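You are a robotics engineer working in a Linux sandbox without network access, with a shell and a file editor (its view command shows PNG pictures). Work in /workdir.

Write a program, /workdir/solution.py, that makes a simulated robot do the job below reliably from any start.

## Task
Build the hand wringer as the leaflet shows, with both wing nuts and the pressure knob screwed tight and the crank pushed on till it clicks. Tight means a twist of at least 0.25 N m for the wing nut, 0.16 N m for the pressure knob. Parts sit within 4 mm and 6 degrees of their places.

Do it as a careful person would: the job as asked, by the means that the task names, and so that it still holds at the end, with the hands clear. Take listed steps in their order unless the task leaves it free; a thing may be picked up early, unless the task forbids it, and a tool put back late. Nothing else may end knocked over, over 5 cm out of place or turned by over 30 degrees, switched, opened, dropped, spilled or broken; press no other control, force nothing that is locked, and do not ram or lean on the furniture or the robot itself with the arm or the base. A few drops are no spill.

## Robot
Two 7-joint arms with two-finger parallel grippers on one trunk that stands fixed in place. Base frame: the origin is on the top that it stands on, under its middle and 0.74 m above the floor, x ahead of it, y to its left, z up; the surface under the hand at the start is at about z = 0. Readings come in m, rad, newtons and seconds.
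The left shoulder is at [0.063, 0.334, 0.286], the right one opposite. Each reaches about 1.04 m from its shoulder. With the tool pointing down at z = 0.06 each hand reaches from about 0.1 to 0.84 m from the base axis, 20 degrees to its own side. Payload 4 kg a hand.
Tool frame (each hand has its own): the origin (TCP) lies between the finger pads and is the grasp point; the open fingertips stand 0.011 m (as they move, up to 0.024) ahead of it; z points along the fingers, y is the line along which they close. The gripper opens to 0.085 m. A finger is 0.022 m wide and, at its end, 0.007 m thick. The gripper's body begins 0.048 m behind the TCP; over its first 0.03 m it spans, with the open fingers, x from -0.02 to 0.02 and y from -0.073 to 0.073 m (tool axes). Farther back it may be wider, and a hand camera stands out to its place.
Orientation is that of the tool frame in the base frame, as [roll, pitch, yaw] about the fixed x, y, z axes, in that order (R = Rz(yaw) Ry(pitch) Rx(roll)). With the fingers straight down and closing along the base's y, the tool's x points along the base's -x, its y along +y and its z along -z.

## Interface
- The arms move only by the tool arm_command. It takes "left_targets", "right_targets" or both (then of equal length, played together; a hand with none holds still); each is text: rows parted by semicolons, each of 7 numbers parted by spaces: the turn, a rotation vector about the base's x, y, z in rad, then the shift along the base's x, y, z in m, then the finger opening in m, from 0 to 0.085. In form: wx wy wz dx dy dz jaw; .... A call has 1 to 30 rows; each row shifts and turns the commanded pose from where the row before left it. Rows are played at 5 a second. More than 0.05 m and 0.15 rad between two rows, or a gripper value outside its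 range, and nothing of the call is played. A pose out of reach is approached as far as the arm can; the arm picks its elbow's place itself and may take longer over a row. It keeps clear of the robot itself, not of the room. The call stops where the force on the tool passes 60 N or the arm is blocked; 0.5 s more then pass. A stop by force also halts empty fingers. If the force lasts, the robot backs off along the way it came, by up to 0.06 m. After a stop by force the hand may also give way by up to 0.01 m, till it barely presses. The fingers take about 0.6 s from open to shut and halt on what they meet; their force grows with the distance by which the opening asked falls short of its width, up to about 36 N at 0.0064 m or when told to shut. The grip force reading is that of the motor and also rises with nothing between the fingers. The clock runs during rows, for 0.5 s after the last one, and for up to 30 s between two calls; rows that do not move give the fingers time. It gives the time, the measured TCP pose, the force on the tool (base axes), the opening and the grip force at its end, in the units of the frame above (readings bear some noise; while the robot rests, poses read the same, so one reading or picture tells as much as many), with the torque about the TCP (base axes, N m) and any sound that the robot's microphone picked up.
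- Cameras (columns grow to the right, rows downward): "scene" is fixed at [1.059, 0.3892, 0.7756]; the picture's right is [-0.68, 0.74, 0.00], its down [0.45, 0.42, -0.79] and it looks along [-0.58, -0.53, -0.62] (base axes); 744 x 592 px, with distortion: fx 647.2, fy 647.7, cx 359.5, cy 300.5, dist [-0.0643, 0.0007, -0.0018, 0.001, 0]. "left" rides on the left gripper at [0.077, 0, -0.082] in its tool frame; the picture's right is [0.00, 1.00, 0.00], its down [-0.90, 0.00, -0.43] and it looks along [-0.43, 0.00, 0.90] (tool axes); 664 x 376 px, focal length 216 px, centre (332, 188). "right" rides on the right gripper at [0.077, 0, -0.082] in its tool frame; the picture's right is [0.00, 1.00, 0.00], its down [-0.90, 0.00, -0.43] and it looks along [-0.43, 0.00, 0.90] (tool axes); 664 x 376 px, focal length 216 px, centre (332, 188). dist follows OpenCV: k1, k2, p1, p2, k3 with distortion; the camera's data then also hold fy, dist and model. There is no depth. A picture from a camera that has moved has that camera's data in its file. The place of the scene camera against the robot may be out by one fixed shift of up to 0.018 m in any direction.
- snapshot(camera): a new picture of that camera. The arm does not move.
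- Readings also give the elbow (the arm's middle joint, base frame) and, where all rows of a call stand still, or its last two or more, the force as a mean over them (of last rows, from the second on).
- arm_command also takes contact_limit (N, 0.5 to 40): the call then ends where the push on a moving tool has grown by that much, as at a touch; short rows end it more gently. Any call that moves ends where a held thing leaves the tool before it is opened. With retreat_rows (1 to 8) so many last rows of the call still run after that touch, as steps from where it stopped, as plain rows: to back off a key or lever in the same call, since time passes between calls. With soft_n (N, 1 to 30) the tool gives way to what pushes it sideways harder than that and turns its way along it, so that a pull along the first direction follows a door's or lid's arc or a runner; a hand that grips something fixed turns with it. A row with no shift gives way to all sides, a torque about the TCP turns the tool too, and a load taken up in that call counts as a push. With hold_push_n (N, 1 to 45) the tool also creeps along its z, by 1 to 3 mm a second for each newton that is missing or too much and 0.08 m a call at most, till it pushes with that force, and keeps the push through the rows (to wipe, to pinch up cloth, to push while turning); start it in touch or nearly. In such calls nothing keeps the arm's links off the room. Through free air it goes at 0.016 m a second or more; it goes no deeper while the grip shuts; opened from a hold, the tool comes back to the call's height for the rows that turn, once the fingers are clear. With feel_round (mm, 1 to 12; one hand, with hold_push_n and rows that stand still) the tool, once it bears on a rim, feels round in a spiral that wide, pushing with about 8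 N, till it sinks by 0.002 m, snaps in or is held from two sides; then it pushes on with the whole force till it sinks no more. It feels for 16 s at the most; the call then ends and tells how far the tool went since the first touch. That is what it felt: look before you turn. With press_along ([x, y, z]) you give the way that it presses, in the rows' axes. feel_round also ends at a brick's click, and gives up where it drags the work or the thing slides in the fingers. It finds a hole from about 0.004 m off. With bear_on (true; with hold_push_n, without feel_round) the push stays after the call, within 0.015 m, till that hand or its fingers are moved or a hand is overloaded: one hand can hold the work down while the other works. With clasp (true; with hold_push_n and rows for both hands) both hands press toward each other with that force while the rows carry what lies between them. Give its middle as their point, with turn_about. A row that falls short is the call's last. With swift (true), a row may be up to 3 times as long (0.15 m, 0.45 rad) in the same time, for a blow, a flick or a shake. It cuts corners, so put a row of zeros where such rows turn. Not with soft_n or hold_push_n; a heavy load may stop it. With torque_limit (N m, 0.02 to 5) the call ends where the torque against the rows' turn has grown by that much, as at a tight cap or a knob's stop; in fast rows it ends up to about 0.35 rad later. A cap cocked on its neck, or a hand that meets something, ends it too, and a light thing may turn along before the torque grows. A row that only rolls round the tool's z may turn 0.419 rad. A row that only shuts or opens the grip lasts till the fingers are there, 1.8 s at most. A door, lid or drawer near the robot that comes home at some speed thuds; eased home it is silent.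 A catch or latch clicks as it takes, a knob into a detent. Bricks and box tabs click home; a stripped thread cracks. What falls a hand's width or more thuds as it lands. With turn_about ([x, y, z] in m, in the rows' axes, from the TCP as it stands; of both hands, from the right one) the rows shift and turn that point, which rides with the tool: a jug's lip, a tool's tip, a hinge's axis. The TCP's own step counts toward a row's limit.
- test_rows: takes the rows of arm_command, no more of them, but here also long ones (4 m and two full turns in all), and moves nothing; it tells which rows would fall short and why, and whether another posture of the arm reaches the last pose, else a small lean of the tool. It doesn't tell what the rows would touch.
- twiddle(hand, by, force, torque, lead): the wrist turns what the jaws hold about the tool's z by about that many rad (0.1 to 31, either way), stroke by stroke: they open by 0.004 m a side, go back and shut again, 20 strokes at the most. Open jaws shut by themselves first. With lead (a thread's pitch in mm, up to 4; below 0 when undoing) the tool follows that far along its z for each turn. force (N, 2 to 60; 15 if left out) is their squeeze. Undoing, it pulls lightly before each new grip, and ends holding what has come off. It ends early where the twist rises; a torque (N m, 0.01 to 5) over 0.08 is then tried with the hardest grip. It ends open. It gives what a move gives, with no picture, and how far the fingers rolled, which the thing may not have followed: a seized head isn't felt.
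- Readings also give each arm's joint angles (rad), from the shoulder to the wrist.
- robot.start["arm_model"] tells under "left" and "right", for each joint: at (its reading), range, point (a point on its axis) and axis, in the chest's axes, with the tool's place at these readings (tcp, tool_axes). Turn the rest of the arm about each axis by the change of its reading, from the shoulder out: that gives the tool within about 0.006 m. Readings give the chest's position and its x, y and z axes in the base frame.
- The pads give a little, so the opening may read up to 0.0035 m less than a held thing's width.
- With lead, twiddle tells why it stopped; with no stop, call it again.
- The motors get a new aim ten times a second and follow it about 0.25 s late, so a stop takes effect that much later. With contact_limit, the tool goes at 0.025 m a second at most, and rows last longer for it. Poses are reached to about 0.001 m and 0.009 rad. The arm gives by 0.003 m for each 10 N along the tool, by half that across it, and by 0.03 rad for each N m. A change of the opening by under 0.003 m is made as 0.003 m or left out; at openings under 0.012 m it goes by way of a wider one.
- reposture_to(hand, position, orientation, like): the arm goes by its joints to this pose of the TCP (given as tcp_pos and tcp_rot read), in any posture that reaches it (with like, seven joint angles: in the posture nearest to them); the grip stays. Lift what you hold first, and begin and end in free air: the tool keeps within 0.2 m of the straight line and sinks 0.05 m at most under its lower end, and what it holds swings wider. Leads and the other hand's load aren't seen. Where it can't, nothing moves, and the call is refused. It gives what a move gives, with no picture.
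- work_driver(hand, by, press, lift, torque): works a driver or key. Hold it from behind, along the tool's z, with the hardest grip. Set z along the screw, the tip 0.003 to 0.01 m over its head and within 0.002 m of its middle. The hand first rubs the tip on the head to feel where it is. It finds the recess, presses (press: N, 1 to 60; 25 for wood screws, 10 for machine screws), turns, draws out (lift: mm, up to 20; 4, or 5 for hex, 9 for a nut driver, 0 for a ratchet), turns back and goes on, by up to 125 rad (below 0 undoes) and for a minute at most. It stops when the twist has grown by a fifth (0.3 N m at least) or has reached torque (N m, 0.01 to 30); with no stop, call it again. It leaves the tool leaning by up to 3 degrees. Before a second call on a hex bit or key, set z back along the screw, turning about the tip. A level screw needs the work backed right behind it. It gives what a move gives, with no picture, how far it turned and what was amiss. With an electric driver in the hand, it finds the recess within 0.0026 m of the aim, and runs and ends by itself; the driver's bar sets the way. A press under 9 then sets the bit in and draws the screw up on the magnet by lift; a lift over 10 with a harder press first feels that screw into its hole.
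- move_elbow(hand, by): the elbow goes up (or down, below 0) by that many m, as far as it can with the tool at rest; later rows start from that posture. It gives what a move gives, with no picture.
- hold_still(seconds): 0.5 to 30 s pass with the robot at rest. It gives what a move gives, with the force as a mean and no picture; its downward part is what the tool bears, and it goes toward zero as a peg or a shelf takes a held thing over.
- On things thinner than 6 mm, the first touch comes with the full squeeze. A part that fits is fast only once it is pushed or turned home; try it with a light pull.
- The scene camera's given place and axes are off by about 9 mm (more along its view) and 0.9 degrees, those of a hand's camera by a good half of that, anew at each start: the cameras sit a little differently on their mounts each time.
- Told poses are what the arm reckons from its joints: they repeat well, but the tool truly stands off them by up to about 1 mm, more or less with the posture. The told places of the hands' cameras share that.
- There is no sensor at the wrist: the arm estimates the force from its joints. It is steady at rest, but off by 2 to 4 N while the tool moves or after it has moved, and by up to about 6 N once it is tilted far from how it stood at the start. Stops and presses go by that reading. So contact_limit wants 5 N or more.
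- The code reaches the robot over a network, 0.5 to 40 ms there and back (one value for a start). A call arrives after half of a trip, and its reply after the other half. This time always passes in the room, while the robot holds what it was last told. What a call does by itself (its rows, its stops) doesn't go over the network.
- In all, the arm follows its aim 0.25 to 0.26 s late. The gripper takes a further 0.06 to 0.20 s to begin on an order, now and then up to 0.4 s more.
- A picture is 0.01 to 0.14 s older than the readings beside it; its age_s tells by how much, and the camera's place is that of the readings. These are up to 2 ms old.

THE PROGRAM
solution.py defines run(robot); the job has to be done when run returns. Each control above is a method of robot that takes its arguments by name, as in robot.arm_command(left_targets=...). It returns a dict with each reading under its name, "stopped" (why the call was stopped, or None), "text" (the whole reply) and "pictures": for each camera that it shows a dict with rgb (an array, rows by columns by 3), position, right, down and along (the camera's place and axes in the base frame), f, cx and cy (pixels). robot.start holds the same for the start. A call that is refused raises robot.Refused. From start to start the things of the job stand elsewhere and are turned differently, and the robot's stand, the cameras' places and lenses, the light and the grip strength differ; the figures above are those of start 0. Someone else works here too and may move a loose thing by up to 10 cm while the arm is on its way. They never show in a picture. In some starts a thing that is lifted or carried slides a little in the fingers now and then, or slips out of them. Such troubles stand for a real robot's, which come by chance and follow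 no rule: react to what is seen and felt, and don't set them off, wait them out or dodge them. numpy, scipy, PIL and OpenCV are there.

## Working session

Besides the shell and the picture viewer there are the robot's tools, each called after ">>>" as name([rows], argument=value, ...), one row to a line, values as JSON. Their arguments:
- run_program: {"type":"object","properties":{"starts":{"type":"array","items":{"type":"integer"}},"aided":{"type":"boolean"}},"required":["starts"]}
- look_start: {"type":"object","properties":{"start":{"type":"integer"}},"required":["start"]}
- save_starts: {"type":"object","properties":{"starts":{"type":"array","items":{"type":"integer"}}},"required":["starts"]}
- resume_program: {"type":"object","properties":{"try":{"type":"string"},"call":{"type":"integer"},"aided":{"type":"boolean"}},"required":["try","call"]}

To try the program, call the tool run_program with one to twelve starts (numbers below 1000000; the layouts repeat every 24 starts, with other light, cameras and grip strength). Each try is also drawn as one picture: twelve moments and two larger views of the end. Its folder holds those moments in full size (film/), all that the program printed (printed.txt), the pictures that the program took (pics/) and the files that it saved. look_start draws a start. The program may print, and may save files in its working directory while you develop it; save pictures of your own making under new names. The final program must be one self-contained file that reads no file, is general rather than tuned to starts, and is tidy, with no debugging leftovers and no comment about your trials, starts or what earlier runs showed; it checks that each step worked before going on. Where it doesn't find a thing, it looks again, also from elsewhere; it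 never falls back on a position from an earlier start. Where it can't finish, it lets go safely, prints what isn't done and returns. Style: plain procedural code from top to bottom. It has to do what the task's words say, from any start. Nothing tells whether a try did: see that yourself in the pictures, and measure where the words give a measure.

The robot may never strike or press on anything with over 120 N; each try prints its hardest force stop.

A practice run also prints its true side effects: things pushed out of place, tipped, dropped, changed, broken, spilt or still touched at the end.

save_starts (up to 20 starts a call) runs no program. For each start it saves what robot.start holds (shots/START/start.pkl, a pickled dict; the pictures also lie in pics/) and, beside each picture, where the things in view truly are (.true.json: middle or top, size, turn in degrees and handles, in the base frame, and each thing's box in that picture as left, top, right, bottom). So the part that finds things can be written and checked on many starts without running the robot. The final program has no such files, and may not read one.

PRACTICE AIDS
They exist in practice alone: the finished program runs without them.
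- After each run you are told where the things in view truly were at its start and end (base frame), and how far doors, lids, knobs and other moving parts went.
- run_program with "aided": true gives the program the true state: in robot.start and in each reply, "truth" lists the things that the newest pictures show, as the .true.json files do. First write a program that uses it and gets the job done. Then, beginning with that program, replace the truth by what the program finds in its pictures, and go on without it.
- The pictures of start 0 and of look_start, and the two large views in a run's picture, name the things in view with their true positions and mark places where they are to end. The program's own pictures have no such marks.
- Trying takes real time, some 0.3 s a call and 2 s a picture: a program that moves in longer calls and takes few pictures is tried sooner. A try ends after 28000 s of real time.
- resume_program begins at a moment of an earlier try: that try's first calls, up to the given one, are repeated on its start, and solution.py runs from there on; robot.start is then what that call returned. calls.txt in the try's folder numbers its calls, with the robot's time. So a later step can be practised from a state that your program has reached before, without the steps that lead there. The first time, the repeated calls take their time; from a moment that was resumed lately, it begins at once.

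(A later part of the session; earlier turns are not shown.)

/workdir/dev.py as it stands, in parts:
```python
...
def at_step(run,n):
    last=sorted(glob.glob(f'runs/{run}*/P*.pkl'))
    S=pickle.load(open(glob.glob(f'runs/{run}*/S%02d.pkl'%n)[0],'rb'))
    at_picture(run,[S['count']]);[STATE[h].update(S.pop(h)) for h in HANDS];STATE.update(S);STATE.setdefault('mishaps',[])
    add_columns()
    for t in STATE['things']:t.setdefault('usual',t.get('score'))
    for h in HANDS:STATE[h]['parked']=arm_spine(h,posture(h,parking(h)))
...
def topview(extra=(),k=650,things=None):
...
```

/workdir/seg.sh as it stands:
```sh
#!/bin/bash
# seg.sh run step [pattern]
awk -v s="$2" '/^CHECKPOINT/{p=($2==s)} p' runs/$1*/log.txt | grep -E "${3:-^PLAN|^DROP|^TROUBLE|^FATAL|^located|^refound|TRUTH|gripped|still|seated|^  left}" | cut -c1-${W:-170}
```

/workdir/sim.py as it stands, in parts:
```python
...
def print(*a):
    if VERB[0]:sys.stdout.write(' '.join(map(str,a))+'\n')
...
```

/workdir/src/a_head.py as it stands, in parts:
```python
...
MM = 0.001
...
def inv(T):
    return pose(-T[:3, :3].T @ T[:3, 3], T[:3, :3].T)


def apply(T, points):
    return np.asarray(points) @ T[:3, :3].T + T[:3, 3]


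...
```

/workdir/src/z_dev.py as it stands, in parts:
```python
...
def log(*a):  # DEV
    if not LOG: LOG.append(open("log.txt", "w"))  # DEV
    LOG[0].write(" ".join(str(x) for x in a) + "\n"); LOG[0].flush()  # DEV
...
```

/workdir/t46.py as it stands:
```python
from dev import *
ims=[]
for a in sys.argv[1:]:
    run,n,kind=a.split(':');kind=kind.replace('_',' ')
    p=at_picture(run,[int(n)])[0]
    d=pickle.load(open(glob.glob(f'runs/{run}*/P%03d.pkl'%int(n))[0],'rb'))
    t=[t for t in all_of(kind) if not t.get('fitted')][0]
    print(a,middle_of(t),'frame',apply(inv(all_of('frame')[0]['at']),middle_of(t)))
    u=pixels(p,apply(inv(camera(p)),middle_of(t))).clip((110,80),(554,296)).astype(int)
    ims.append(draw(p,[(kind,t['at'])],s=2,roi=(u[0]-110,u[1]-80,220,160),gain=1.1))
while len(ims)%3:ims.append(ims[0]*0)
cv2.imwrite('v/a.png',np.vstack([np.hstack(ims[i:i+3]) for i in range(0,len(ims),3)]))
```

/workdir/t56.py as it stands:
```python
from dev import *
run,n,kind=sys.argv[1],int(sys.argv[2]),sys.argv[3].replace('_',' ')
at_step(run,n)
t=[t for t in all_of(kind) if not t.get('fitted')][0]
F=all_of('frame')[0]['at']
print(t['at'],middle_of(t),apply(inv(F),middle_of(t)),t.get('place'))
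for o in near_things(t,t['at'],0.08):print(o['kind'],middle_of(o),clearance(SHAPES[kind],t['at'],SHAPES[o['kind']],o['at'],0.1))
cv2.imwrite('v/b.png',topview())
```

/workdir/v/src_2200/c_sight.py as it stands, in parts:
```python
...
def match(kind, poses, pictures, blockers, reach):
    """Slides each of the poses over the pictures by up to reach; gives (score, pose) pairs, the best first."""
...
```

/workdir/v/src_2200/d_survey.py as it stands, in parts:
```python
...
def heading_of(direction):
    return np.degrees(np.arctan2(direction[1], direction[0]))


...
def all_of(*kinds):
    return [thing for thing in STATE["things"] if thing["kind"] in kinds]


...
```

```bash
cd /workdir; for r in 142 145 141; do for s in 9 10; do echo == $r $s; ./seg.sh 036_start$r $s '^PLAN|^DROP|^TROUBLE|^FATAL|^located|^refound washer|TRUTH|gripped|left the tool|seated|^  left' | cut -c1-150; done; done
```

```text
== 142 9
PLAN washer [('right', 0.2, 0.0), ('right', 2.8, 0.004)]  [ 0.  0. -1.] [ 0.     0.    20.977] 
refound washer 1.98 moved [-0.666 -0.755 -0.224] 0.4 low 15.6
  TRUTH 132 est-true [-0.602  0.608 -0.11 ] yaw 0.5 91.0 tilt 0 true in frame [229.456  50.402  16.735]
  gripped washer 22.0 of 22.2 34.1
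DROP washer 3.7 tilt 22 [ 0.331 -0.346  0.184] in frame [ 0.158 -0.106  0.184]
TROUBLE the washer slipped out of the fingers
refound washer 1.92 moved [   1.114   -6.432 -182.376] 54.5 low 0.2
PLAN washer [('right', 0.9, 0.0), ('right', 0.2, 0.0)] light [ 0.  0. -1.] [ 0.     0.    26.277] 
refound washer 2.05 moved [ 0.421 -0.123 -0.197] 1.2 low -0.2
  TRUTH 138 est-true [-0.059  0.518  0.271] yaw 0.7 37.0 tilt 0 true in frame [ 159.441 -113.056    1.078]
  gripped washer 20.4 of 22.2 1.9
  TRUTH 140 est-true [-0.825  1.043 -0.146] yaw 134.0 66.0 tilt 0 true in frame [166.936 139.073  45.626]
  left 0.8 slack 0.005747809674133956
  TRUTH 142 est-true [-1.689  1.355 28.947] yaw 133.9 69.0 tilt 0 true in frame [168.908 138.006   0.627]
  seated washer [ 0.258 -0.478 13.089] 21.7 0.25
refound washer 2.00 moved [  0.472  -0.729 -15.457] 133.7 low 0.2
refound washer 1.96 moved [-0.757 -0.243 -0.484] 0.4 low 15.6
refound washer 2.04 moved [ 0.056 -0.181  0.153] 0.3 low 0.4
refound washer 1.90 moved [-0.553 -0.616 -0.536] 0.9 low 15.6
PLAN washer [('right', 0.2, 0.0), ('right', 0.2, 0.0)] light [ 0.  0. -1.] [ 0.     0.    26.277] 
refound washer 2.00 moved [ 0.078 -0.012 -0.608] 0.9 low -0.3
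  TRUTH 152 est-true [-0.914  0.236  0.25 ] yaw 0.1 69.0 tilt 0 true in frame [168.908 138.006   0.627]
  gripped washer 20.4 of 22.2 1.6
  TRUTH 154 est-true [-0.284  0.178 -0.523] yaw -46.2 22.0 tilt 0 true in frame [102.51  208.681  45.553]
  left 0.9 slack 0.005542310775185514
  TRUTH 156 est-true [-0.138 -0.137 15.711] yaw -46.4 17.0 tilt 0 true in frame [103.47  209.608   0.55 ]
  seated washer [ 0.515  0.377 -0.254] 0.0 0.19
refound washer 1.94 moved [-0.706  0.45  -9.625] 46.6 low 6.1
refound washer 1.73 moved [  5.749  -7.222 -16.048] 0.7 low -0.0
PLAN washer [('right', 1.2, 0.0), ('right', 2.8, 0.004)]  [ 0.  0. -1.] [ 0.     0.    20.977] 
refound washer 2.06 moved [ 0.167 -0.06  -5.991] 0.8 low 0.0
  TRUTH 160 est-true [-1.305  0.366  0.349] yaw 0.9 17.0 tilt 0 true in frame [103.47  209.608   0.55 ]
  gripped washer 3.6 of 22.2 0.8
PLAN washer [('right', 1.2, 0.0), ('right', 0.1, 0.0)] light [ 0.  0. -1.] [ 0.     0.    26.277] 
refound washer 2.00 moved [ 0.122 -0.273  0.211] 1.3 low 0.1
  TRUTH 164 est-true [-1.183  1.093  0.56 ] yaw 0.1 16.0 tilt 0 true in frame [103.476 208.608   0.552]
679 arm_command {} 1729.0 stopped in row 1 (right hand): the held thing left the tool; the commanded pose is now the measured one
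  gripped washer 20.4 of 22.2 0.4
PLAN washer [('left', 1.1, 0.0), ('left', 0.0, 0.0)] light [ 0.  0. -1.] [ 0.     0.    26.277] 
refound washer 2.01 moved [-0.625  0.606 -0.453] 0.3 low -0.2
  TRUTH 168 est-true [-0.808  0.699  0.25 ] yaw 0.3 23.0 tilt 0 true in frame [102.47  209.602   0.551]
699 arm_command {} 1786.1 stopped in row 1 (left hand): the held thing left the tool; the commanded pose is now the measured one
  gripped washer 20.4 of 22.2 1.6
TROUBLE the washer slipped out of the fingers
located washer flat False best 1 0.67 first -0.31
located washer flat False best 6 0.75 first -22.23
FATAL no grip was found that moves the washer
== 142 10
FATAL no grip was found that moves the washer
== 145 9
PLAN washer [('right', 0.0, 0.0), ('right', 1.4, 0.004)]  [ 0.  0. -1.] [ 0.     0.    20.977] 
refound washer 1.98 moved [-0.202 -0.995 -0.   ] 0.8 low 16.1
  TRUTH 92 est-true [-0.333  1.121  0.426] yaw -0.5 91.0 tilt 0 true in frame [238.821  55.317  17.237]
  gripped washer 20.5 of 22.2 33.1
  TRUTH 94 est-true [-0.211  0.689  0.14 ] yaw 30.4 -38.0 tilt 0 true in frame [  18.898 -112.709  203.031]
  left 4.1 slack 0.007
  TRUTH 96 est-true [-0.523  0.773  0.834] yaw 30.2 -38.0 tilt 0 true in frame [  19.923 -112.716  178.032]
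  seated washer [ 0.381 -0.149  0.916] 0.1 0.81
== 145 10
PLAN washer [('right', 0.0, 0.0), ('right', 1.3, 0.006)]  [ 0.  0. -1.] [ 0.     0.    20.977] 
refound washer 1.98 moved [-0.482 -1.171  0.499] 0.9 low 15.7
  TRUTH 98 est-true [-0.101  1.166  0.098] yaw 0.7 91.0 tilt 0 true in frame [238.056 109.32   17.23 ]
  gripped washer 21.1 of 22.2 33.0
DROP washer 7.3 tilt 53 [ 0.375 -0.096  0.186] in frame [0.101 0.143 0.186]
TROUBLE the washer slipped out of the fingers
refound washer 1.84 moved [  21.001  123.594 -174.9  ] 107.0 low 9.9
PLAN washer [('right', 0.5, 0.0), ('right', 0.0, 0.0)] light [ 0.  0. -1.] [ 0.     0.    26.277] 
refound washer 1.97 moved [ 0.842 -0.793  0.815] 1.2 low 10.6
  TRUTH 104 est-true [-0.377  0.255  0.04 ] yaw -0.9 -171.0 tilt 0 true in frame [123.741 265.819  12.098]
  gripped washer 20.5 of 22.2 2.3
  TRUTH 106 est-true [ 0.453  0.546 -1.355] yaw -14.0 143.0 tilt 0 true in frame [232.038 111.349  43.224]
  TRUTH 108 est-true [-0.003  1.188 -1.099] yaw -14.1 143.0 tilt 0 true in frame [238.024 109.324  48.23 ]
  left -0.4 slack 0.00513916385922985
  TRUTH 110 est-true [-0.344  1.261 -0.559] yaw -13.9 143.0 tilt 0 true in frame [238.056 109.32   17.23 ]
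  seated washer [-0.208 -0.218 -0.127] 0.1 0.86
PLAN washer [('right', 0.0, 0.0), ('right', 1.3, 0.006)]  [ 0.  0. -1.] [ 0.     0.    20.977] 
  TRUTH 112 est-true [-0.524  1.115  0.206] yaw -13.9 143.0 tilt 0 true in frame [238.056 109.32   17.23 ]
  gripped washer 20.5 of 22.2 32.5
  TRUTH 114 est-true [-0.754  0.805  0.194] yaw 90.2 -112.0 tilt 0 true in frame [-19.127 111.459 203.969]
  left 5.5 slack 0.009000000000000001
  TRUTH 116 est-true [-0.749  0.271  0.733] yaw 90.2 -112.0 tilt 0 true in frame [-18.101 111.452 177.97 ]
  seated washer [-0.274 -0.15   0.752] 0.0 0.87
== 141 9
PLAN washer [('right', 0.0, 0.0), ('right', 1.2, 0.004)]  [ 0.  0. -1.] [ 0.     0.    20.977] 
refound washer 1.98 moved [ 0.2    0.368 -0.713] 0.5 low 15.3
  TRUTH 98 est-true [-0.715 -0.218 -0.325] yaw 0.1 128.0 tilt 0 true in frame [211.254  68.434  17.176]
  gripped washer 21.7 of 22.2 37.8
DROP washer 4.2 tilt 0 [ 0.49  -0.127  0.164] in frame [ 0.132 -0.046  0.164]
TROUBLE the washer slipped out of the fingers
refound washer 2.01 moved [   1.767    1.253 -163.358] 128.0 low -0.5
refound washer 1.73 moved [-3.703  5.616 -8.725] 2.0 low 6.4
PLAN washer [('right', 0.0, 0.0), ('right', 0.0, 0.0)] light [ 0.  0. -1.] [ 0.     0.    26.277] 
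refound washer 2.00 moved [ 0.423  0.251 -0.314] 0.8 low -0.5
  TRUTH 104 est-true [ 0.144 -0.373  0.25 ] yaw -0.5 46.0 tilt 0 true in frame [135.167 -46.527   1.061]
438 arm_command {} 1079.6 stopped in row 1 (right hand): the held thing left the tool; the commanded pose is now the measured one
  gripped washer 20.5 of 22.2 0.0
refound washer 1.82 moved [ 2.841 -5.838  8.529] 1.3 low 15.3
PLAN washer [('right', 0.0, 0.0), ('right', 0.0, 0.0)] light [ 0.  0. -1.] [ 0.     0.    26.277] 
refound washer 2.01 moved [-1.05  -0.194  0.028] 1.2 low -0.1
  TRUTH 108 est-true [ 0.094 -0.567  0.278] yaw 0.4 37.0 tilt 0 true in frame [134.462 -45.817   1.061]
  gripped washer 17.1 of 22.2 6.7
refound washer 1.82 moved [-0.125 -0.243 -0.01 ] 0.4 low 15.2
PLAN washer [('right', 0.0, 0.0), ('right', 0.0, 0.0)] light [ 0.  0. -1.] [ 0.     0.    26.277] 
refound washer 2.05 moved [ 1.25   0.963 -0.228] 1.0 low -0.3
  TRUTH 112 est-true [-0.656 -0.604  0.25 ] yaw -0.5 36.0 tilt 0 true in frame [136.581 -46.532   1.062]
  gripped washer 21.7 of 22.2 17.1
  TRUTH 114 est-true [ 1.081 -0.241 -1.314] yaw 22.3 -106.0 tilt 0 true in frame [211.232  67.005  43.175]
  TRUTH 116 est-true [ 0.594 -0.943 -1.784] yaw 22.2 -106.0 tilt 0 true in frame [210.529  69.126  49.176]
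  left -0.9 slack 0.004486115744781301
  TRUTH 118 est-true [-0.46  -1.262  0.061] yaw 22.4 -106.0 tilt 0 true in frame [210.55   69.144  17.176]
  seated washer [-1.103  0.372  0.02 ] 0.1 0.87
PLAN washer [('right', 0.0, 0.0), ('right', 1.2, 0.004)]  [ 0.  0. -1.] [ 0.     0.    20.977] 
  TRUTH 120 est-true [-0.739 -0.585 -0.623] yaw 22.5 -106.0 tilt 0 true in frame [210.55   69.144  17.176]
  gripped washer 21.7 of 22.2 37.7
  TRUTH 122 est-true [-0.186 -0.364 -0.083] yaw 75.5 -53.0 tilt 0 true in frame [  19.527 -111.965  204.949]
  left 4.5 slack 0.007868978187535593
  TRUTH 124 est-true [0.082 0.132 0.26 ] yaw 75.2 -53.0 tilt 0 true in frame [  19.544 -111.95   177.949]
  seated washer [ 0.643 -0.274  0.259] 0.1 0.85
== 141 10
PLAN washer [('right', 0.0, 0.0), ('right', 1.2, 0.004)]  [ 0.  0. -1.] [ 0.     0.    20.977] 
refound washer 1.99 moved [ 0.701 -0.016  0.645] 0.7 low 15.8
  TRUTH 126 est-true [-0.327 -0.375  0.208] yaw -1.2 128.0 tilt 0 true in frame [218.529 122.147  17.212]
  gripped washer 21.7 of 22.2 37.6
  TRUTH 128 est-true [-0.559 -1.482  0.348] yaw 90.3 21.0 tilt 1 true in frame [-18.512 112.334 205.052]
  left 5.2 slack 0.008216327707055989
  TRUTH 130 est-true [-0.834 -0.975 -0.203] yaw 90.2 23.0 tilt 0 true in frame [-17.08  112.344 178.053]
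  seated washer [ 0.626 -0.275 -0.101] 0.1 0.88
```

```bash
cd /workdir; grep -nE "refound rack|^CHECKPOINT" runs/036_start142/log.txt | cut -c1-120; grep -hE "refound rack" runs/03[16]*/log.txt | awk '{print $3}' | sort -n | tr '\n' ' '; python3 - <<'E'
from dev import *
for n in (0,9,10,11):
    at_step('036_start142',n);r=all_of('rack')[0];F=all_of('frame')[0]['at'];print(n,apply(inv(F),r['at'][:3,3])/MM,heading_of((inv(F)@r['at'])[:3,0]),r['usual'],r['score'])
at_step('036_start142',9);a=topview();at_step('036_start142',10);cv2.imwrite('v/b.png',np.vstack([a[100:520,200:840],topview()[100:520,200:840]]))
E
sed -n 1,150p src/d_survey.py
```

```text
380:CHECKPOINT 0 calls 50 clock 117.6 cpu 75
570:refound rack 1.66 moved [-118.811  111.843    0.361] 49.8 low 0.0
707:refound rack 1.40 moved [ 66.694 -81.977  -0.018] 12.7 low -0.0
794:CHECKPOINT 1 calls 110 clock 301.1 cpu 119
900:CHECKPOINT 2 calls 141 clock 365.8 cpu 131
1002:CHECKPOINT 3 calls 170 clock 423.5 cpu 146
1381:CHECKPOINT 4 calls 261 clock 655.6 cpu 211
1678:CHECKPOINT 5 calls 328 clock 820.0 cpu 262
1776:CHECKPOINT 6 calls 355 clock 868.7 cpu 270
2021:CHECKPOINT 7 calls 423 clock 1065.4 cpu 325
2310:CHECKPOINT 8 calls 491 clock 1251.0 cpu 353
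2480:CHECKPOINT 9 calls 537 clock 1349.9 cpu 363
2924:refound rack 1.38 moved [-65.449  72.458   0.019] 14.6 low 0.0
3155:refound rack 1.28 moved [ 37.212 -11.252  -0.038] 49.5 low -0.0
3675:CHECKPOINT 10 calls 741 clock 1904.2 cpu 485
3710:CHECKPOINT 11 calls 747 clock 1948.6 cpu 501
4209:CHECKPOINT 12 calls 910 clock 2340.3 cpu 521
4570:CHECKPOINT 13 calls 1047 clock 2673.7 cpu 529
4917:CHECKPOINT 14 calls 1163 clock 2934.9 cpu 542
5052:CHECKPOINT 15 calls 1203 clock 3011.4 cpu 549
5347:CHECKPOINT 16 calls 1294 clock 3147.9 cpu 562
1.28 1.38 1.40 1.66 1.66 1.81 1.87 1.89 1.90 1.91 1.91 1.91 1.92 1.92 1.92 1.92 1.92 1.92 1.94 1.94 1.95 1.98 1.98 1.98 1.99 2.00 2.00 2.03 2.03 2.06 2.07 2.09 2.09 2.09 2.10 2.10 2.10 2.10 2.10 2.10 2.11 2.11 2.11 2.12 2.12 2.12 2.12 2.12 2.13 2.13 2.13 2.14 2.14 2.14 2.14 2.14 2.15 2.15 2.16 2.16 2.17 2.17 2.18 2.18 2.18 2.18 2.19 2.19 2.20 2.20 2.21 2.24 2.28 2.30 0 [226.657 113.526  -0.721] 1.7337756981379213 1.5026158649978116 1.5026158649978116
9 [174.355 143.071  -0.39 ] -60.67315527980753 1.5026158649978116 1.3967876566948312
10 [145.745 204.104  -0.495] 3.387615932309113 1.5026158649978116 1.277887517292335
11 [145.745 204.104  -0.495] 3.387615932309113 1.5026158649978116 1.277887517292335


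# ---------------------------------------------------------------- looking about

def view_pose(target, far, heading, slant):
    """The tool's pose at which the camera sees target from so far, so many degrees off the upright."""
    return (pose(target) @ turn(Z, heading) @ turn(Y, -slant) @ shift(z=far) @ turn(Y, 13.5) @ DOWN
            @ pose(-CAMERA[:3, 3]))


def can_stand(hand, T):
    """The posture for T if the hand has room there, else None."""
    joints = posture(hand, T, reading(hand, "joint angles"))
    free = joints is not None and T[0, 3] > 0.04 and room_now(hand, joints) > 0
    return joints if free and way_clear(hand, [T], 0.025, STATE["floor"] + 0.01) else None


def look_from(hand, poses):
    """Takes a picture from the first of these poses that the hand can get to; gives a list of one picture or none."""
    for T in poses:
        joints = can_stand(hand, T)
        if joints is not None and travel(hand, T, joints, detours=False):
            return [take_picture(hand)]
    return []


def look_down(hand, target, far, headings, slant=13.5):
    """Takes a picture of a place, from as nearly above it as the arm allows."""
    toward = unit((STATE[hand]["shoulder"] - target) * (1, 1, 0))
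    return look_from(hand, [view_pose(target + step * toward, far, heading, slant)
                            for step in (0, 0.04, -0.04, 0.08, -0.08, 0.12, 0.18, 0.24, 0.32) for heading in headings])


def heading_of(direction):
    return np.degrees(np.arctan2(direction[1], direction[0]))


def find_frame():
    """Seeks the wringer's frame in front of the robot; gives its rough pose and the pictures taken."""
    pictures = []
    for x, y in ((0.35, -0.38), (0.35, -0.2), (0.55, -0.3), (0.35, -0.6), (0.35, 0), (0.2, -0.4)):
        pictures += look_down("right", np.array([x, y, 0]), 0.44, (90, 120, 60))
        if len(pictures) < 2:
            continue
        found = []
        for T in sweep("frame", pictures, (0.4, -0.25), 0.45, [], 2):
            middle = apply(T, SHAPES["frame"]["middle"])
            poses = [about(middle, turn(Z, half + yaw)) @ T for half in (0, 180) for yaw in (-4, -2, 0, 2, 4)]
            found += match("frame", poses, pictures, [], 0.04)
        score, T = max(found, key=lambda pair: pair[0])
        log("frame", score, T[:3, 3], heading_of(T[:3, 0]))  # DEV
        if score > 0.6:
            return T, pictures
    raise RuntimeError("the wringer's frame wasn't found")


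def set_datum(hand, offset, pictures):
    """Shifts all that an arm reckons by an offset, so that both arms agree on where the frame stands."""
    arm = STATE[hand]
    arm.update(datum=offset, bias=arm["bias"] + offset, aim=pose(offset) @ arm["aim"])
    for picture in pictures:
        if picture["hand"] == hand:
            picture["tool"] = pose(offset) @ picture["tool"]


def survey():
    """Finds the frame, calibrates both hand cameras on it and takes pictures of the whole top."""
    park("left")
    rough, pictures = find_frame()
    frame = {"kind": "frame", "at": rough}
    STATE["things"].append(frame)
    front = heading_of(rough[:3, 0])
    for hand, side in (("right", -1), ("left", 1)):
        views = []
        for heading, slant in ((0, 0), (90, 25), (180, 10), (270, 25)):
            heading = front + 90 - side * heading + 180 * (side > 0)
            views += look_down(hand, apply(rough, (0.012, 0, 0.05)), 0.34, (heading, heading + 20, heading - 20), slant)
        found, share = calibrate(hand, views, frame["at"])
        if share < 0.45:
            raise RuntimeError(f"the {hand} camera couldn't be calibrated")
        if hand == "right":
            frame["at"] = shift(z=-found[2, 3]) @ found
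        pictures += views
        set_datum(hand, (frame["at"] - found)[:3, 3], pictures)
        for x, y in ((0.18, 0.1), (0.16, 0.3), (0.08, 0.48), (-0.05, 0.27)):
            heading = front + 90 * side
            pictures += look_down(hand, apply(rough, (x, side * y, 0)), 0.4, (heading, heading + 30, heading - 30))
        park(hand)
    return pictures


def look_closer(frame, far):
    """Takes pictures of the top round the frame, piece by piece."""
    pictures = []
    for hand, side in (("right", -1), ("left", 1)):
        for y, x in itertools.product(np.arange(0.05, 0.6, 0.6 * far), np.arange(-0.06, 0.3, 0.55 * far)):
            heading = heading_of(frame[:3, 0]) + 90 * side
            pictures += look_down(hand, apply(frame, (x, side * y, 0)), far, (heading, heading + 60, heading - 60))
        park(hand)
    return pictures


def middle_of(thing):
    return apply(thing["at"], SHAPES[thing["kind"]]["middle"])


def all_of(*kinds):
    return [thing for thing in STATE["things"] if thing["kind"] in kinds]


def screens(*but):
    """The things that hide parts rather than bear them."""
    return [thing for thing in loose_things(but) if thing["kind"] not in ("feed board", "rack", "roller rest")]


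def best_views(pictures, kind, T, blockers, count=3):
    """The pictures that show a thing at T most fully and most closely."""
    shape = SHAPES[kind]
    points = apply(T, shape["at"][::len(shape["at"]) // 25])
    merits = []
    for picture in pictures:
        C = camera(picture)
        local = apply(inv(C), points)
        spots = pixels(picture, local)
        shown = (local[:, 2] > 0.03) & np.all((spots > 6) & (spots < np.subtract(picture["rgb"].shape[1::-1], 7)), 1)
        for other, B in picture["hands"] + models(blockers):
            shown &= ~hidden(other, apply(inv(B), points), apply(inv(B), C[:3, 3]))
        offset = C[:3, 3] - points.mean(0)
        merits.append(shown.mean() ** 3 * abs(offset[2]) / np.linalg.norm(offset) ** 2.5)
    return [pictures[i] for i in np.argsort(merits)[::-1][:count] if merits[i] > 0.15 * max(merits)]


def floors_under(kind, place):
    """The heights at which a thing over this place may rest."""
    floors = [0.0, FLOORS.get(kind, 0.0)]
    for thing in loose_things():
        if kind in SEATS and thing["kind"] not in (kind, "leaflet") and SHAPES[thing["kind"]]["radius"] > 0.06:
            spot = apply(inv(thing["at"]), place)[:2]
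            floors += [high[2] + thing["at"][2, 3] for low, high in SHAPES[thing["kind"]]["bounds"]
                       if np.all(spot > low[:2] - 0.008) and np.all(spot < high[:2] + 0.008)]
    return [floor for i, floor in enumerate(floors)
            if floor < 0.03 and all(abs(floor - other) > 0.0045 for other in floors[:i])]


def examine(kind, rough, pictures, blockers):
    """Tries the ways in which a thing may lie near a rough pose; gives the best as a thing with its score."""
    shape = SHAPES[kind]
    middle = apply(rough, shape["middle"])
    views = best_views(pictures, kind, rough, blockers)
    if not views:
```

View /workdir/v/b.png

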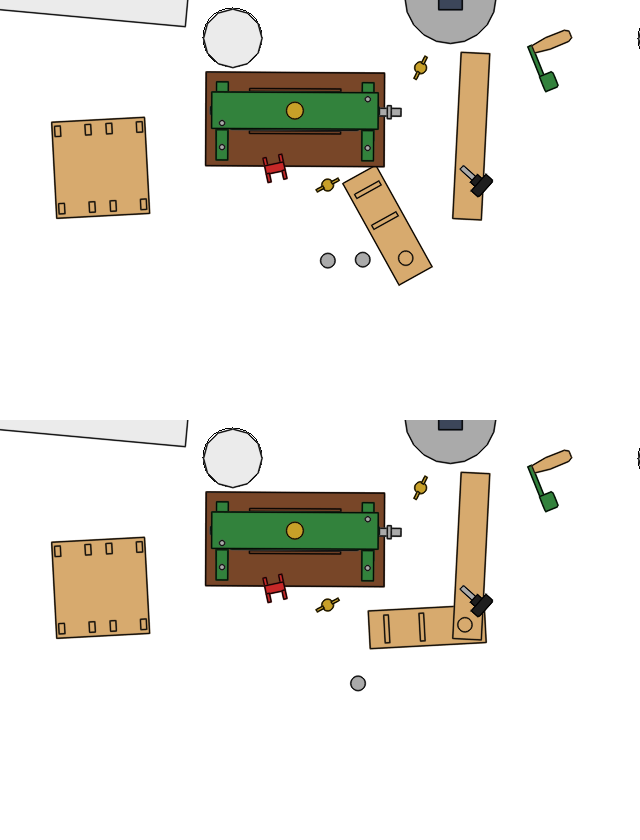

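```bash
cd /workdir; grep -E "refound (rack|roller rest)" runs/0[23]*/log.txt | sed 's/[][]/ /g' | awk '{k=($2=="rack"); o=k?0:1; s=$(3+o); x=$(5+o); y=$(6+o); d=sqrt(x*x+y*y); if(d>5) print}' | cut -c1-130 | tail -40; grep -hE "refound roller rest" runs/0[23]*/log.txt | awk '{print $4}' | sort -n | tr '\n' ' '; grep -E "refound " runs/03[16]*/log.txt | wc -l
```

```text
runs/021_start75/log.txt:refound rack 2.15 moved  12.126 -2.703  0.247  1.3 low -0.3
runs/022_start75/log.txt:refound rack 2.15 moved  12.19  -2.467  0.24   1.4 low -0.3
runs/036_start136/log.txt:refound rack 1.66 moved  41.748  7.046 -0.085  1.0 low -0.1
runs/036_start136/log.txt:refound rack 2.18 moved   5.673 -0.126 -0.246  5.5 low -0.4
runs/036_start140/log.txt:refound roller rest 1.33 moved  -1.514 -5.524  0.16   175.7 low 0.0
runs/036_start142/log.txt:refound rack 1.66 moved  -118.811  111.843    0.361  49.8 low 0.0
runs/036_start142/log.txt:refound rack 1.40 moved   66.694 -81.977  -0.018  12.7 low -0.0
runs/036_start142/log.txt:refound roller rest 1.31 moved    1.296 -10.45   -1.383  176.6 low -1.4
runs/036_start142/log.txt:refound rack 1.38 moved  -65.449  72.458   0.019  14.6 low 0.0
runs/036_start142/log.txt:refound rack 1.28 moved   37.212 -11.252  -0.038  49.5 low -0.0
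runs/036_start144/log.txt:refound roller rest 1.19 moved   -0.289 -12.726   0.174  179.6 low 0.1
runs/036_start146/log.txt:refound rack 1.81 moved   13.434 114.748   0.516  176.6 low 0.1
1.09 1.12 1.19 1.23 1.25 1.27 1.30 1.30 1.31 1.32 1.33 1.34 1.35 1.44 1.46 920
```

```bash
cd /workdir; ./seg.sh 036_start147 3 '^PLAN|^plan|^DROP|^TROUBLE|^FATAL|^located|^refound|TRUTH|gripped|still|seated|^  left|^DRAG' | tail -32; python3 t56.py 036_start147 16 lower_roller | tail -12;  python3 t46.py 036_start147:56:lower_roller 036_start147:60:lower_roller 036_start147:64:lower_roller
```

```text
plan lower roller 140 120
PLAN lower roller [('right', 0.1, 0.0), ('right', 0.5, 0.0)]  [ 0.  0. -1.] [ 0.    14.    15.642] 
refound lower roller 1.80 moved [-0.431  0.07  -0.206] 0.1 low 5.7
  TRUTH 46 est-true [ 1.789 -0.093 -0.236] yaw 90.0 90.0 tilt 90 true in frame [  66.454 -248.707   26.141]
  gripped lower roller 39.7 of 40.0 32.9
DROP lower roller 8.9 tilt 54 [ 0.389 -0.37   0.279] in frame [ 0.063 -0.08   0.279]
TROUBLE the lower roller slipped out of the fingers
refound lower roller 1.59 moved [  48.534   30.751 -259.487] 70.6 low -0.2
located lower roller flat True best 0 1.38 first 1.38
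refound lower roller 1.56 moved [-0.079 -0.108 -0.334] 0.0 low -0.5
located lower roller flat True best 0 1.32 first 1.32
  TRUTH 56 est-true [ 1.156 -0.635 -0.505] yaw -3.1 177.0 tilt 90 true in frame [109.532 -48.736  19.772]
refound washer 1.76 moved [30.136 48.888 -0.398] 1.3 low 15.1
refound wing nut 2.04 moved [ 0.339  0.417 -0.739] 0.5 low -0.8
refound upper roller 1.64 moved [-0.296 -0.818 -0.698] 0.1 low 4.7
plan lower roller 0 120
DRAG lower roller None
refound lower roller 1.53 moved [-0.322 -0.227  0.801] 0.1 low 0.2
located lower roller flat True best 0 1.34 first 1.34
refound lower roller 1.66 moved [ 0.01  -0.442 -0.129] 0.0 low 0.1
located lower roller flat True best 0 1.37 first 1.37
  TRUTH 66 est-true [ 0.845 -1.303  0.167] yaw -3.1 177.0 tilt 90 true in frame [109.532 -48.736  19.772]
refound washer 1.87 moved [-0.018 -0.137  0.08 ] 1.0 low 15.3
refound wing nut 2.03 moved [ 0.17   0.548 -0.742] 0.7 low -0.8
refound upper roller 1.58 moved [ 0.312  0.536 -0.215] 0.3 low 5.3
plan lower roller 0 120
DRAG lower roller None
FATAL no grip was found that moves the lower roller
[[ 0.999  0.054  0.     0.436]
 [-0.054  0.999  0.    -0.357]
 [-0.     0.     1.     0.02 ]
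 [ 0.     0.     0.     1.   ]] [ 0.437 -0.34   0.02 ] [ 0.11 -0.05  0.02] None
frame [ 0.339 -0.29   0.097] 0.001516233205795331
drip pan [ 0.327 -0.29   0.025] 0.054201003318911395
upper bearing [ 0.475 -0.447  0.013] 0.008511722210982408
washer [ 0.469 -0.318  0.017] 0.0004714976990278924
washer [ 0.494 -0.323  0.017] 0.024971046752597252
rack [ 0.47  -0.31   0.017] -0.01149094400103755
036_start147:56:lower_roller [ 0.437 -0.34   0.02 ] frame [ 0.111 -0.049  0.02 ]
036_start147:60:lower_roller [ 0.437 -0.34   0.019] frame [ 0.111 -0.049  0.019]
036_start147:64:lower_roller [ 0.437 -0.34   0.02 ] frame [ 0.11 -0.05  0.02]
```

View /workdir/v/a.png

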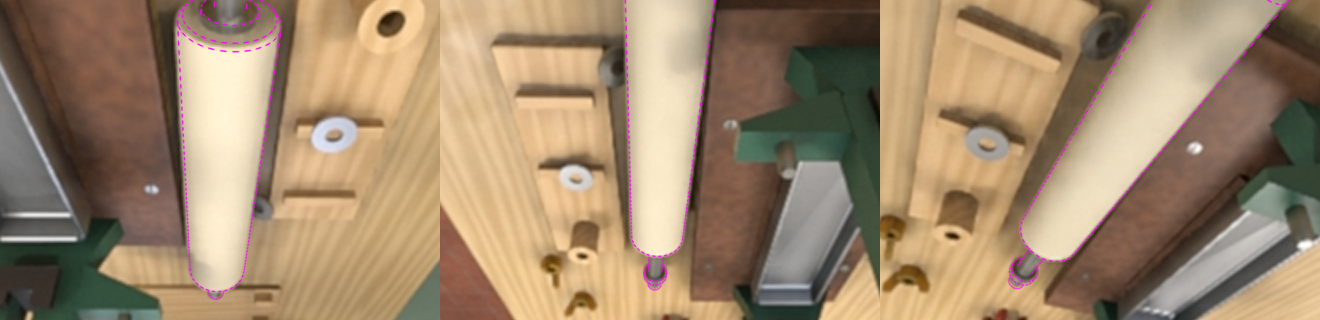

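```bash
cd /workdir; cat slips.py; python3 slips.py 031; python3 slips.py 024; python3 slips.py 02[0-3] | tail -30
```

```text
import glob,sys,re
for d in sorted(g for a in sys.argv[1:] for g in glob.glob(f'runs/{a}*')):
    L=open(d+'/log.txt').read().splitlines();t=0;tg=0;last=''
    for i,l in enumerate(L):
        m=re.match(r'\d+ (\w+) (\{.*?\}) ([\d.]+) ?(.*)',l)
        if m:tp,t=t,float(m[3]);last=m[1]+m[2][:22]+' '+m[4][:50]
        if 'gripped' in l:tg=t;g=l.strip()
        if l.startswith('TROUBLE') and 'slipped' in l and not any(x.startswith('DROP') for x in L[i-8:i]):print(d[5:],g,'| %.1f-%.1f s |'%(tp-tg,t-tg),last)
031_start124 gripped crank 24.8 of 25.0 43.8 | 2.1-6.1 s | reposture_to{'hand': 'right'} stopped (right hand): the held thing left the tool
031_start126 gripped crank 24.8 of 25.0 28.8 | 4.3-5.7 s | reposture_to{'hand': 'right'} stopped (right hand): the held thing left the tool
031_start131 gripped wing nut 38.0 of 37.5 32.9 | 3.0-5.9 s | reposture_to{'hand': 'right'} stopped (right hand): the held thing left the tool
031_start131 gripped wing nut 38.0 of 37.5 32.9 | 16.8-17.8 s | arm_command{} stopped in row 2 (left hand): the held thing left 
031_start131 gripped wing nut 11.2 of 23.7 32.8 | 1.1-2.4 s | arm_command{} stopped in row 2 (left hand): the held thing left 
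031_start133 gripped top bar 56.0 of 56.0 31.0 | 0.0-1.4 s | arm_command{} stopped in row 3 (right hand): the held thing left
031_start134 gripped top bar 56.2 of 56.0 41.1 | 1.1-2.7 s | arm_command{} stopped in row 5 (right hand): the held thing left
024_start103 gripped pressure knob 34.1 of 34.0 38.2 | 0.0-1.4 s | arm_command{} stopped in row 3 (right hand): the held thing left
024_start104 gripped leaf spring 24.0 of 24.0 38.9 | 1.1-2.4 s | arm_command{} stopped in row 2 (right hand): the held thing left
024_start105 gripped lower bearing 29.4 of 29.6 41.0 | 2.9-4.3 s | reposture_to{'hand': 'right'} stopped (right hand): the held thing left the tool
024_start106 gripped upper bearing 29.7 of 29.6 35.5 | 1.2-4.3 s | reposture_to{'hand': 'right'} stopped (right hand): the held thing left the tool
024_start109 gripped upper roller 39.6 of 40.0 42.0 | 0.0-1.4 s | arm_command{} stopped in row 3 (right hand): the held thing left
024_start111 gripped lower bearing 36.8 of 37.0 37.7 | 3.0-4.9 s | reposture_to{'hand': 'right'} stopped (right hand): the held thing left the tool
020_start56 gripped drip pan 57.9 of 57.6 44.0 | 12.0-13.5 s | arm_command{} stopped in row 1 (right hand): the held thing left
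020_start62 gripped leaf spring 23.9 of 24.0 38.5 | 1.2-1.8 s | reposture_to{'hand': 'right'} stopped (right hand): the held thing left the tool
020_start62 gripped top bar 56.0 of 56.0 38.7 | 3.5-5.8 s | reposture_to{'hand': 'right'} stopped (right hand): the held thing left the tool
021_start73 gripped pressure knob 34.1 of 34.0 43.0 | 1.1-2.5 s | arm_command{} stopped in row 3 (right hand): the held thing left
021_start73 gripped crank 24.7 of 25.0 43.5 | 0.0-1.2 s | arm_command{} stopped in row 3 (right hand): the held thing left
021_start76 gripped drip pan 58.0 of 57.6 30.0 | 1.1-2.6 s | arm_command{} stopped in row 4 (right hand): the held thing left
021_start76 gripped wing nut 17.9 of 18.0 37.7 | 6.6-12.0 s | reposture_to{'hand': 'right'} 
021_start78 gripped washer 22.1 of 22.2 41.8 | 19.7-21.0 s | arm_command{'contact_limit': 12} stopped in row 2 (right hand): the force on the to
021_start93 gripped upper bearing 48.7 of 47.2 43.0 | 5.3-7.0 s | arm_command{} stopped in row 5 (right hand): the arm was blocked
021_start93 gripped wing nut 16.8 of 18.0 42.8 | 0.0-1.0 s | arm_command{} stopped in row 2 (right hand): the held thing left
021_start93 gripped wing nut 18.1 of 18.0 42.7 | 0.0-1.2 s | arm_command{} stopped in row 3 (right hand): the force on the to
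021_start93 gripped wing nut 18.1 of 18.0 42.7 | 0.0-1.2 s | arm_command{} stopped in row 3 (left hand): the held thing left 
021_start93 gripped wing nut 18.1 of 18.0 43.1 | 0.0-1.1 s | arm_command{} 
021_start93 gripped wing nut 18.1 of 18.0 42.9 | 0.0-1.1 s | arm_command{} stopped in row 3 (right hand): the force on the to
021_start93 gripped wing nut 18.1 of 18.0 43.6 | 0.0-1.1 s | arm_command{} stopped in row 3 (right hand): the force on the to
021_start93 gripped wing nut 18.1 of 18.0 43.0 | 0.0-1.2 s | arm_command{} stopped in row 3 (left hand): the held thing left 
021_start93 gripped wing nut 18.1 of 18.0 42.7 | 0.0-1.1 s | arm_command{} 
021_start93 gripped wing nut 18.1 of 18.0 42.4 | 0.0-1.2 s | arm_command{} stopped in row 3 (right hand): the force on the to
021_start93 gripped pressure knob 32.3 of 34.0 42.9 | 1.1-2.2 s | arm_command{} stopped in row 2 (right hand): the held thing left
```

```bash
cd /workdir; sed -n 1,365p src/c_sight.py | grep -n "^def \|^[A-Z_]* =" ; sed -n '/^def sweep/,/^def calibrate/p' src/c_sight.py | head -150
```

```text
5:CAMERA = shift(0.077, 0, -0.0815) @ turn(Y, -25.5) @ turn(Z, 90)
7:TONES = {
22:def read_picture(hand, shot):
40:def take_picture(hand):
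50:def camera(picture):
54:def pixels(picture, points):
59:def fill(canvas, points, value):
64:def open_view(picture, blockers):
78:def colour_odds(tones):
84:def colour_shares(tones, colours):
91:def edge_field(image, faint):
99:def ground_maps(picture, free, middle, half, cell, colours):
122:def stencil(shape, T, eye, middle, cell):
162:def correlate(values, weights, reach):
170:def resting(kind, down, place, yaw):
177:def rest_poses(kind, place, floor, degrees):
182:def sweep(kind, pictures, middle, reach, blockers, count):
214:def match(kind, poses, pictures, blockers, reach):
239:def visible_edges(picture, shape, T, C, blockers):
254:def trace_edges(picture, shape, T, C, blockers, radius):
279:def fit_edges(scene, spread, radii):
309:def scan_edges(shape, poses, views):
327:def models(things):
331:def fit_pose(kind, T, pictures, blockers, spread=(0.004, 0.004, 0.004, 0.03, 0.03, 0.15), radii=(5, 3, 2, 1.5)):
344:def calibrate(hand, pictures, rough):
def sweep(kind, pictures, middle, reach, blockers, count):
    """The likeliest places of a kind within reach of middle, judged from all the pictures laid over each other."""
    shape = SHAPES[kind]
    cell = 0.002 if shape["radius"] < 0.14 and reach < 0.3 else 0.003
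    middle = np.array([middle[0], middle[1], LEVELS[kind]])
    cells = int(reach / cell)
    half = cells + int(shape["radius"] / cell) + 6
    grid = np.arange(-half, half + 1) * cell
    sums, total = {}, 1e-3
    for picture in pictures:
        maps, seen = ground_maps(picture, open_view(picture, blockers), middle, half, cell, set(shape["colours"]))
        x, y, z = camera(picture)[:3, 3] - middle
        weight = np.float32(seen * (z * z / ((grid - x) ** 2 + (grid[:, None] - y) ** 2 + z * z)) ** 3)
        sums = {name: sums.get(name, 0) + values * weight for name, values in maps.items()}
        total = total + weight
    maps = {name: values / total for name, values in sums.items()}
    poses = rest_poses(kind, middle, 0, np.degrees(0.009 / shape["radius"]))
    best, which = np.full((2 * cells + 1,) * 2, -1.0, np.float32), np.zeros((2 * cells + 1,) * 2, int)
    for number, T in enumerate(poses):
        weights = stencil(shape, T, middle + 50 * Z, middle, cell)[0]
        score = sum(correlate(maps[name], values, cells) for name, values in weights.items())
        which[score > best] = number
        best = np.maximum(best, score)
    places = []
    for _ in range(count):
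        row, column = np.unravel_index(best.argmax(), best.shape)
        places.append(shift((column - cells) * cell, (row - cells) * cell) @ poses[which[row, column]])
        log("  sweep", kind, "%.2f" % best.max(), apply(places[-1], shape["middle"]))  # DEV
        cv2.circle(best, (int(column), int(row)), int(0.025 / cell), -1, -1)
    return places


def match(kind, poses, pictures, blockers, reach):
    """Slides each of the poses over the pictures by up to reach; gives (score, pose) pairs, the best first."""
    shape = SHAPES[kind]
    cell = float(np.clip(shape["radius"] / 40, 0.0012, 0.004))
    middle = apply(poses[0], shape["middle"])
    middle[2] = min(middle[2], LEVELS[kind]) if kind == "frame" else middle[2]
    cells = int(reach / cell)
    views = [(camera(picture)[:3, 3], *ground_maps(picture, open_view(picture, blockers), middle,
                                                   cells + int(1.7 * shape["radius"] / cell) + 8, cell,
                                                   set(shape["colours"]))) for picture in pictures]
    found = []
    for T in poses:
        score, cover = 0, 0
        for eye, maps, seen in views:
            weights, body = stencil(shape, T, eye, middle, cell)
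            score = score + sum(correlate(maps[name], values, cells) for name, values in weights.items())
            cover = cover + correlate(seen, body, cells)
        score = score / np.maximum(cover, 0.6 * len(views))
        row, column = np.unravel_index(score.argmax(), score.shape)
        found.append((float(score.max()), shift((column - cells) * cell, (row - cells) * cell) @ T))
    return sorted(found, key=lambda pair: -pair[0])


# ---------------------------------------------------------------- fitting edges

def visible_edges(picture, shape, T, C, blockers):
    """The edge samples of a shape at T that a camera at C sees."""
    eye = apply(inv(T), C[:3, 3])
    front = [np.sum((eye - shape["at"]) * shape[normal], 1) > 0 for normal in ("n1", "n2")]
    index = np.flatnonzero((front[0] != front[1]) | (front[0] & front[1] & shape["sharp"]))
    points = apply(inv(C) @ T, shape["at"][index])
    spot = pixels(picture, points)
    index = index[(points[:, 2] > 0.02) & np.all((spot > 4) & (spot < np.subtract(picture["rgb"].shape[1::-1], 5)), 1)]
    for other, B in [(shape, T), *blockers]:
        points, eye = apply(inv(B) @ T, shape["at"][index]), apply(inv(B), C[:3, 3])
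        if len(index) and np.linalg.norm(np.cross(unit(points - eye), other["middle"] - eye), axis=1).min() < other["radius"]:
            index = index[~hidden(other, points, eye)]
    return index


def trace_edges(picture, shape, T, C, blockers, radius):
    """Seeks the picture's edge across each visible sample: gives samples, spots found, normals, weights, lengths."""
    index = visible_edges(picture, shape, T, C, blockers)
    if not len(index):
        return np.zeros((0, 3)), np.zeros((0, 2)), np.zeros((0, 2)), np.zeros(0), np.zeros(0)
    points = shape["at"][index]
    spot = pixels(picture, apply(inv(C) @ T, points))
    along = pixels(picture, apply(inv(C) @ T, points + 1e-4 * shape["tangent"][index])) - spot
    length = np.minimum(np.linalg.norm(along, axis=1) * 1e4 * shape["length"][index], 4)
    along = unit(along + 1e-12)
    across = along[:, ::-1] * (-1, 1)
    steps = np.arange(-radius - 1, radius + 1.01, 0.5)
    profile = sum(cv2.remap(picture["rgb"], np.float32((spot + k * along)[:, None] + steps[:, None] * across[:, None]),
                            None, cv2.INTER_CUBIC, borderMode=cv2.BORDER_REPLICATE) for k in (-1, 0, 1)) / 3
    slope, steps = np.linalg.norm(profile[:, 2:] - profile[:, :-2], axis=2), steps[1:-1]
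    inner = slope[:, 1:-1]
    merit = np.minimum(inner, 40) * np.exp(-0.5 * (steps[1:-1] / (0.6 * radius)) ** 2) * (
        (inner >= slope[:, 2:]) & (inner > slope[:, :-2]))
    peak, rows = merit.argmax(1) + 1, np.arange(len(index))
    before, top, after = slope[rows, peak - 1], slope[rows, peak], slope[rows, peak + 1]
    offset = steps[peak] + (0.25 * (before - after) / np.minimum(before - 2 * top + after, -1e-6)).clip(-0.5, 0.5)
    strength = ((top - 5) / 20).clip(0, 1) * (merit.max(1) > 0)
    return points, spot + offset[:, None] * across, across, strength, length


def fit_edges(scene, spread, radii):
    """Finds the offsets, each expected within its spread, at which the shapes' edges lie on those of the pictures.

    scene(offsets) lists (picture, shape, its pose, the camera's pose, what may hide it). Gives the offsets, the share
    of the edges that were found, and the offsets' uncertainty.
    """
    spread = np.asarray(spread, float)
    x = np.zeros(len(spread))
    for radius in radii:
        traces = [trace_edges(*view, radius) for view in scene(x * spread)]

        def misses(values):
            return np.concatenate([np.sum((pixels(picture, apply(inv(C) @ T, points)) - spots) * across, 1)
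                                   for (picture, _, T, C, _), (points, spots, across, _, _)
                                   in zip(scene(values * spread), traces)])

        strength, length = (np.concatenate([trace[k] for trace in traces]) for k in (3, 4))
        start = misses(x)
        slopes = np.array([(misses(x + 0.01 * e) - start) / 0.01 for e in np.eye(len(x))]).T
        change = np.zeros(len(x))
        for _ in range(6):
            weight = strength * length / 3 / (1 + ((start + slopes @ change) / (0.35 * radius)) ** 2) ** 2
            weight = weight / (0.5 + 0.15 * radius) ** 2
            stiffness = slopes.T @ (slopes * weight[:, None]) + np.eye(len(x))
            change = -np.linalg.solve(stiffness, slopes.T @ (weight * start) + x)
        x = x + change
    found = np.sum(length * np.sqrt(strength) * np.exp(-0.5 * ((start + slopes @ change) / 0.6) ** 2))
    return x * spread, found / max(length.sum(), 30), np.sqrt(np.diag(np.linalg.inv(stiffness))) * spread


def scan_edges(shape, poses, views):
    """How well the edges that show at the first of the poses lie on those of the pictures at each of them."""
    scores = np.zeros(len(poses))
    for picture, C, hiding in views:
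        index = visible_edges(picture, shape, poses[0], C, hiding)
        if len(index):
            moves = inv(C) @ np.array(poses)
            spots, ahead = (pixels(picture, points @ moves[:, :3, :3].transpose(0, 2, 1) + moves[:, None, :3, 3])
                            for points in (shape["at"][index], shape["at"][index] + 1e-4 * shape["tangent"][index]))
            along = ahead - spots
            length = np.minimum(np.linalg.norm(along[0], axis=1) * 1e4 * shape["length"][index], 4)
            doubled = 2 * np.arctan2(along[..., 0], -along[..., 1])
            cos, sin = (cv2.remap(values, np.float32(spots), None, cv2.INTER_LINEAR)
                        for values in edge_field(picture["rgb"], 7).values())
            scores += (cos * np.cos(doubled) + sin * np.sin(doubled)) @ length
    return scores


def models(things):
    return [(SHAPES[thing["kind"]], thing["at"]) for thing in things]


def fit_pose(kind, T, pictures, blockers, spread=(0.004, 0.004, 0.004, 0.03, 0.03, 0.15), radii=(5, 3, 2, 1.5)):
```

```bash
cd /workdir; python3 - <<'E'
import glob,re,collections
R=collections.defaultdict(list)
for d in sorted(glob.glob('runs/031*')):
    L=open(d+'/log.txt').read().splitlines();k=None
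    for l in L:
        m=re.match(r'  gripped ([a-z ]+) [\d.]+ of',l)
        if m:k=m[1]
        elif k and l.startswith('route'):
            P=re.findall(r'\[ *(-?[\d.]+),? +(-?[\d.]+),? +(-?[\d.]+) *\]',l)
            R[k].append('/'.join('%d'%(100*float(p[2])) for p in P));k=None
for k,v in R.items():print(k,' '.join(v))
E
grep -n "floor" src/*.py | grep STATE
```

```text
drip pan 29/25/20 8/15/15 11/25/20 22/30/20 30/20 11/30/20 16/25/20 25/20 16/25/20 22/25/20 25/20 30/20 16/25/20
lower bearing 6/30/20 12/20 30/30/20 7/25/20 23/20 16/25/20 36/30/20 30/36/20 16/25/20 6/30/20 23/25/20 22/20 6/30/20 16/25/20 23/20 12/25/20 16/30/20 7/30/20 16/30/20 29/30/20 12/7 22/25/20 12/25/20 6 30/20 6/25/20
lower roller 24/29/19 24/24/19 24/24/19 24/19 29/19 24/29/19 24/29/19 24/29/19 24/29/19 19
upper roller 8/19 8/19 24/24/19 13/29/19 8/29/19 18/29/19 24/19 8/29/19 8/29/19 13/29/19
upper bearing 23/30/20 12/25/20 7/30/20 12/25/20 25/20 25/20 7/20 17/25/20 17/25/20 25/20 7/30/20 7/25/20 22/25/20 12/25/20 17/25/20 7/25/20 17/25/20 12/25/20 20 25/20
leaf spring 7/25/20 23/20 30/20 23/20 23/25/20 25/20 23/20 23/25/20 23/25/20 7/20
top bar 11/22 16/22 16/27/22 6/22 16/27/22 16/27/22 6/22 22/27/22 6/18/18 16/27/22 22/22 22/22
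washer 7/27/22 12/27/22 7/27/22 7/27/22 27/22 27/22 7/27/22 7/27/22 7/27/22 7/27/22 7/27/22 7/27/22 7/27/22 12/27/22 7/27/22 12/27/22 7/27/22 27/22 7/27/22 7/27/22
wing nut 16/27/22 11/27/22 27/22 27/22 11/27/22 6/28/23 11/27/22 11/27/22 10/10 11/27/22 16/27/22 11/27/22 16/27/22 6/27/22 22/17/7 17/26 36 12/12/7 13/36/36 22/27/22 16/27/22 27/22 16/27/22 11/27/22 6/27/22 27/22
pressure knob 12/7 14/9 14/24 12/12/7 14/9 9/24 17/9 29/24 12/12/7 14/9 14/24 13/14/9 9/29/24 17/12/7 14/9 9/29/24 12/12/7 14/9 29/24 23/14/9 14/24 12/9 9/29/24 17/12/7 16/14/9 14/24
feed board 6/28 36/36 11/28 36 16/28 36/36 22/28/28 34/36/36 28 36/36 28 36/36 29/27 36 29/28 36/36 11/28 36 28 36
crank 11/9 11/9 11/9 11/14/9 16/16/6 16/14/9 11/9 14/9 11/14/9 14/9 11/14/9 11/9 22/9
src/b_motion.py:257:                and way_clear(hand, (forward(hand, q)[0] for q in path[::-1]), margin, STATE["floor"]))
src/d_survey.py:15:    return joints if free and way_clear(hand, [T], 0.025, STATE["floor"] + 0.01) else None
src/d_survey.py:259:    STATE["floor"] = 0.05
src/y_run.py:16:    STATE.update(robot=robot, reading=robot.start, things=[{"kind": "mast", "at": np.eye(4)}], mishaps=[], floor=0.265)
```

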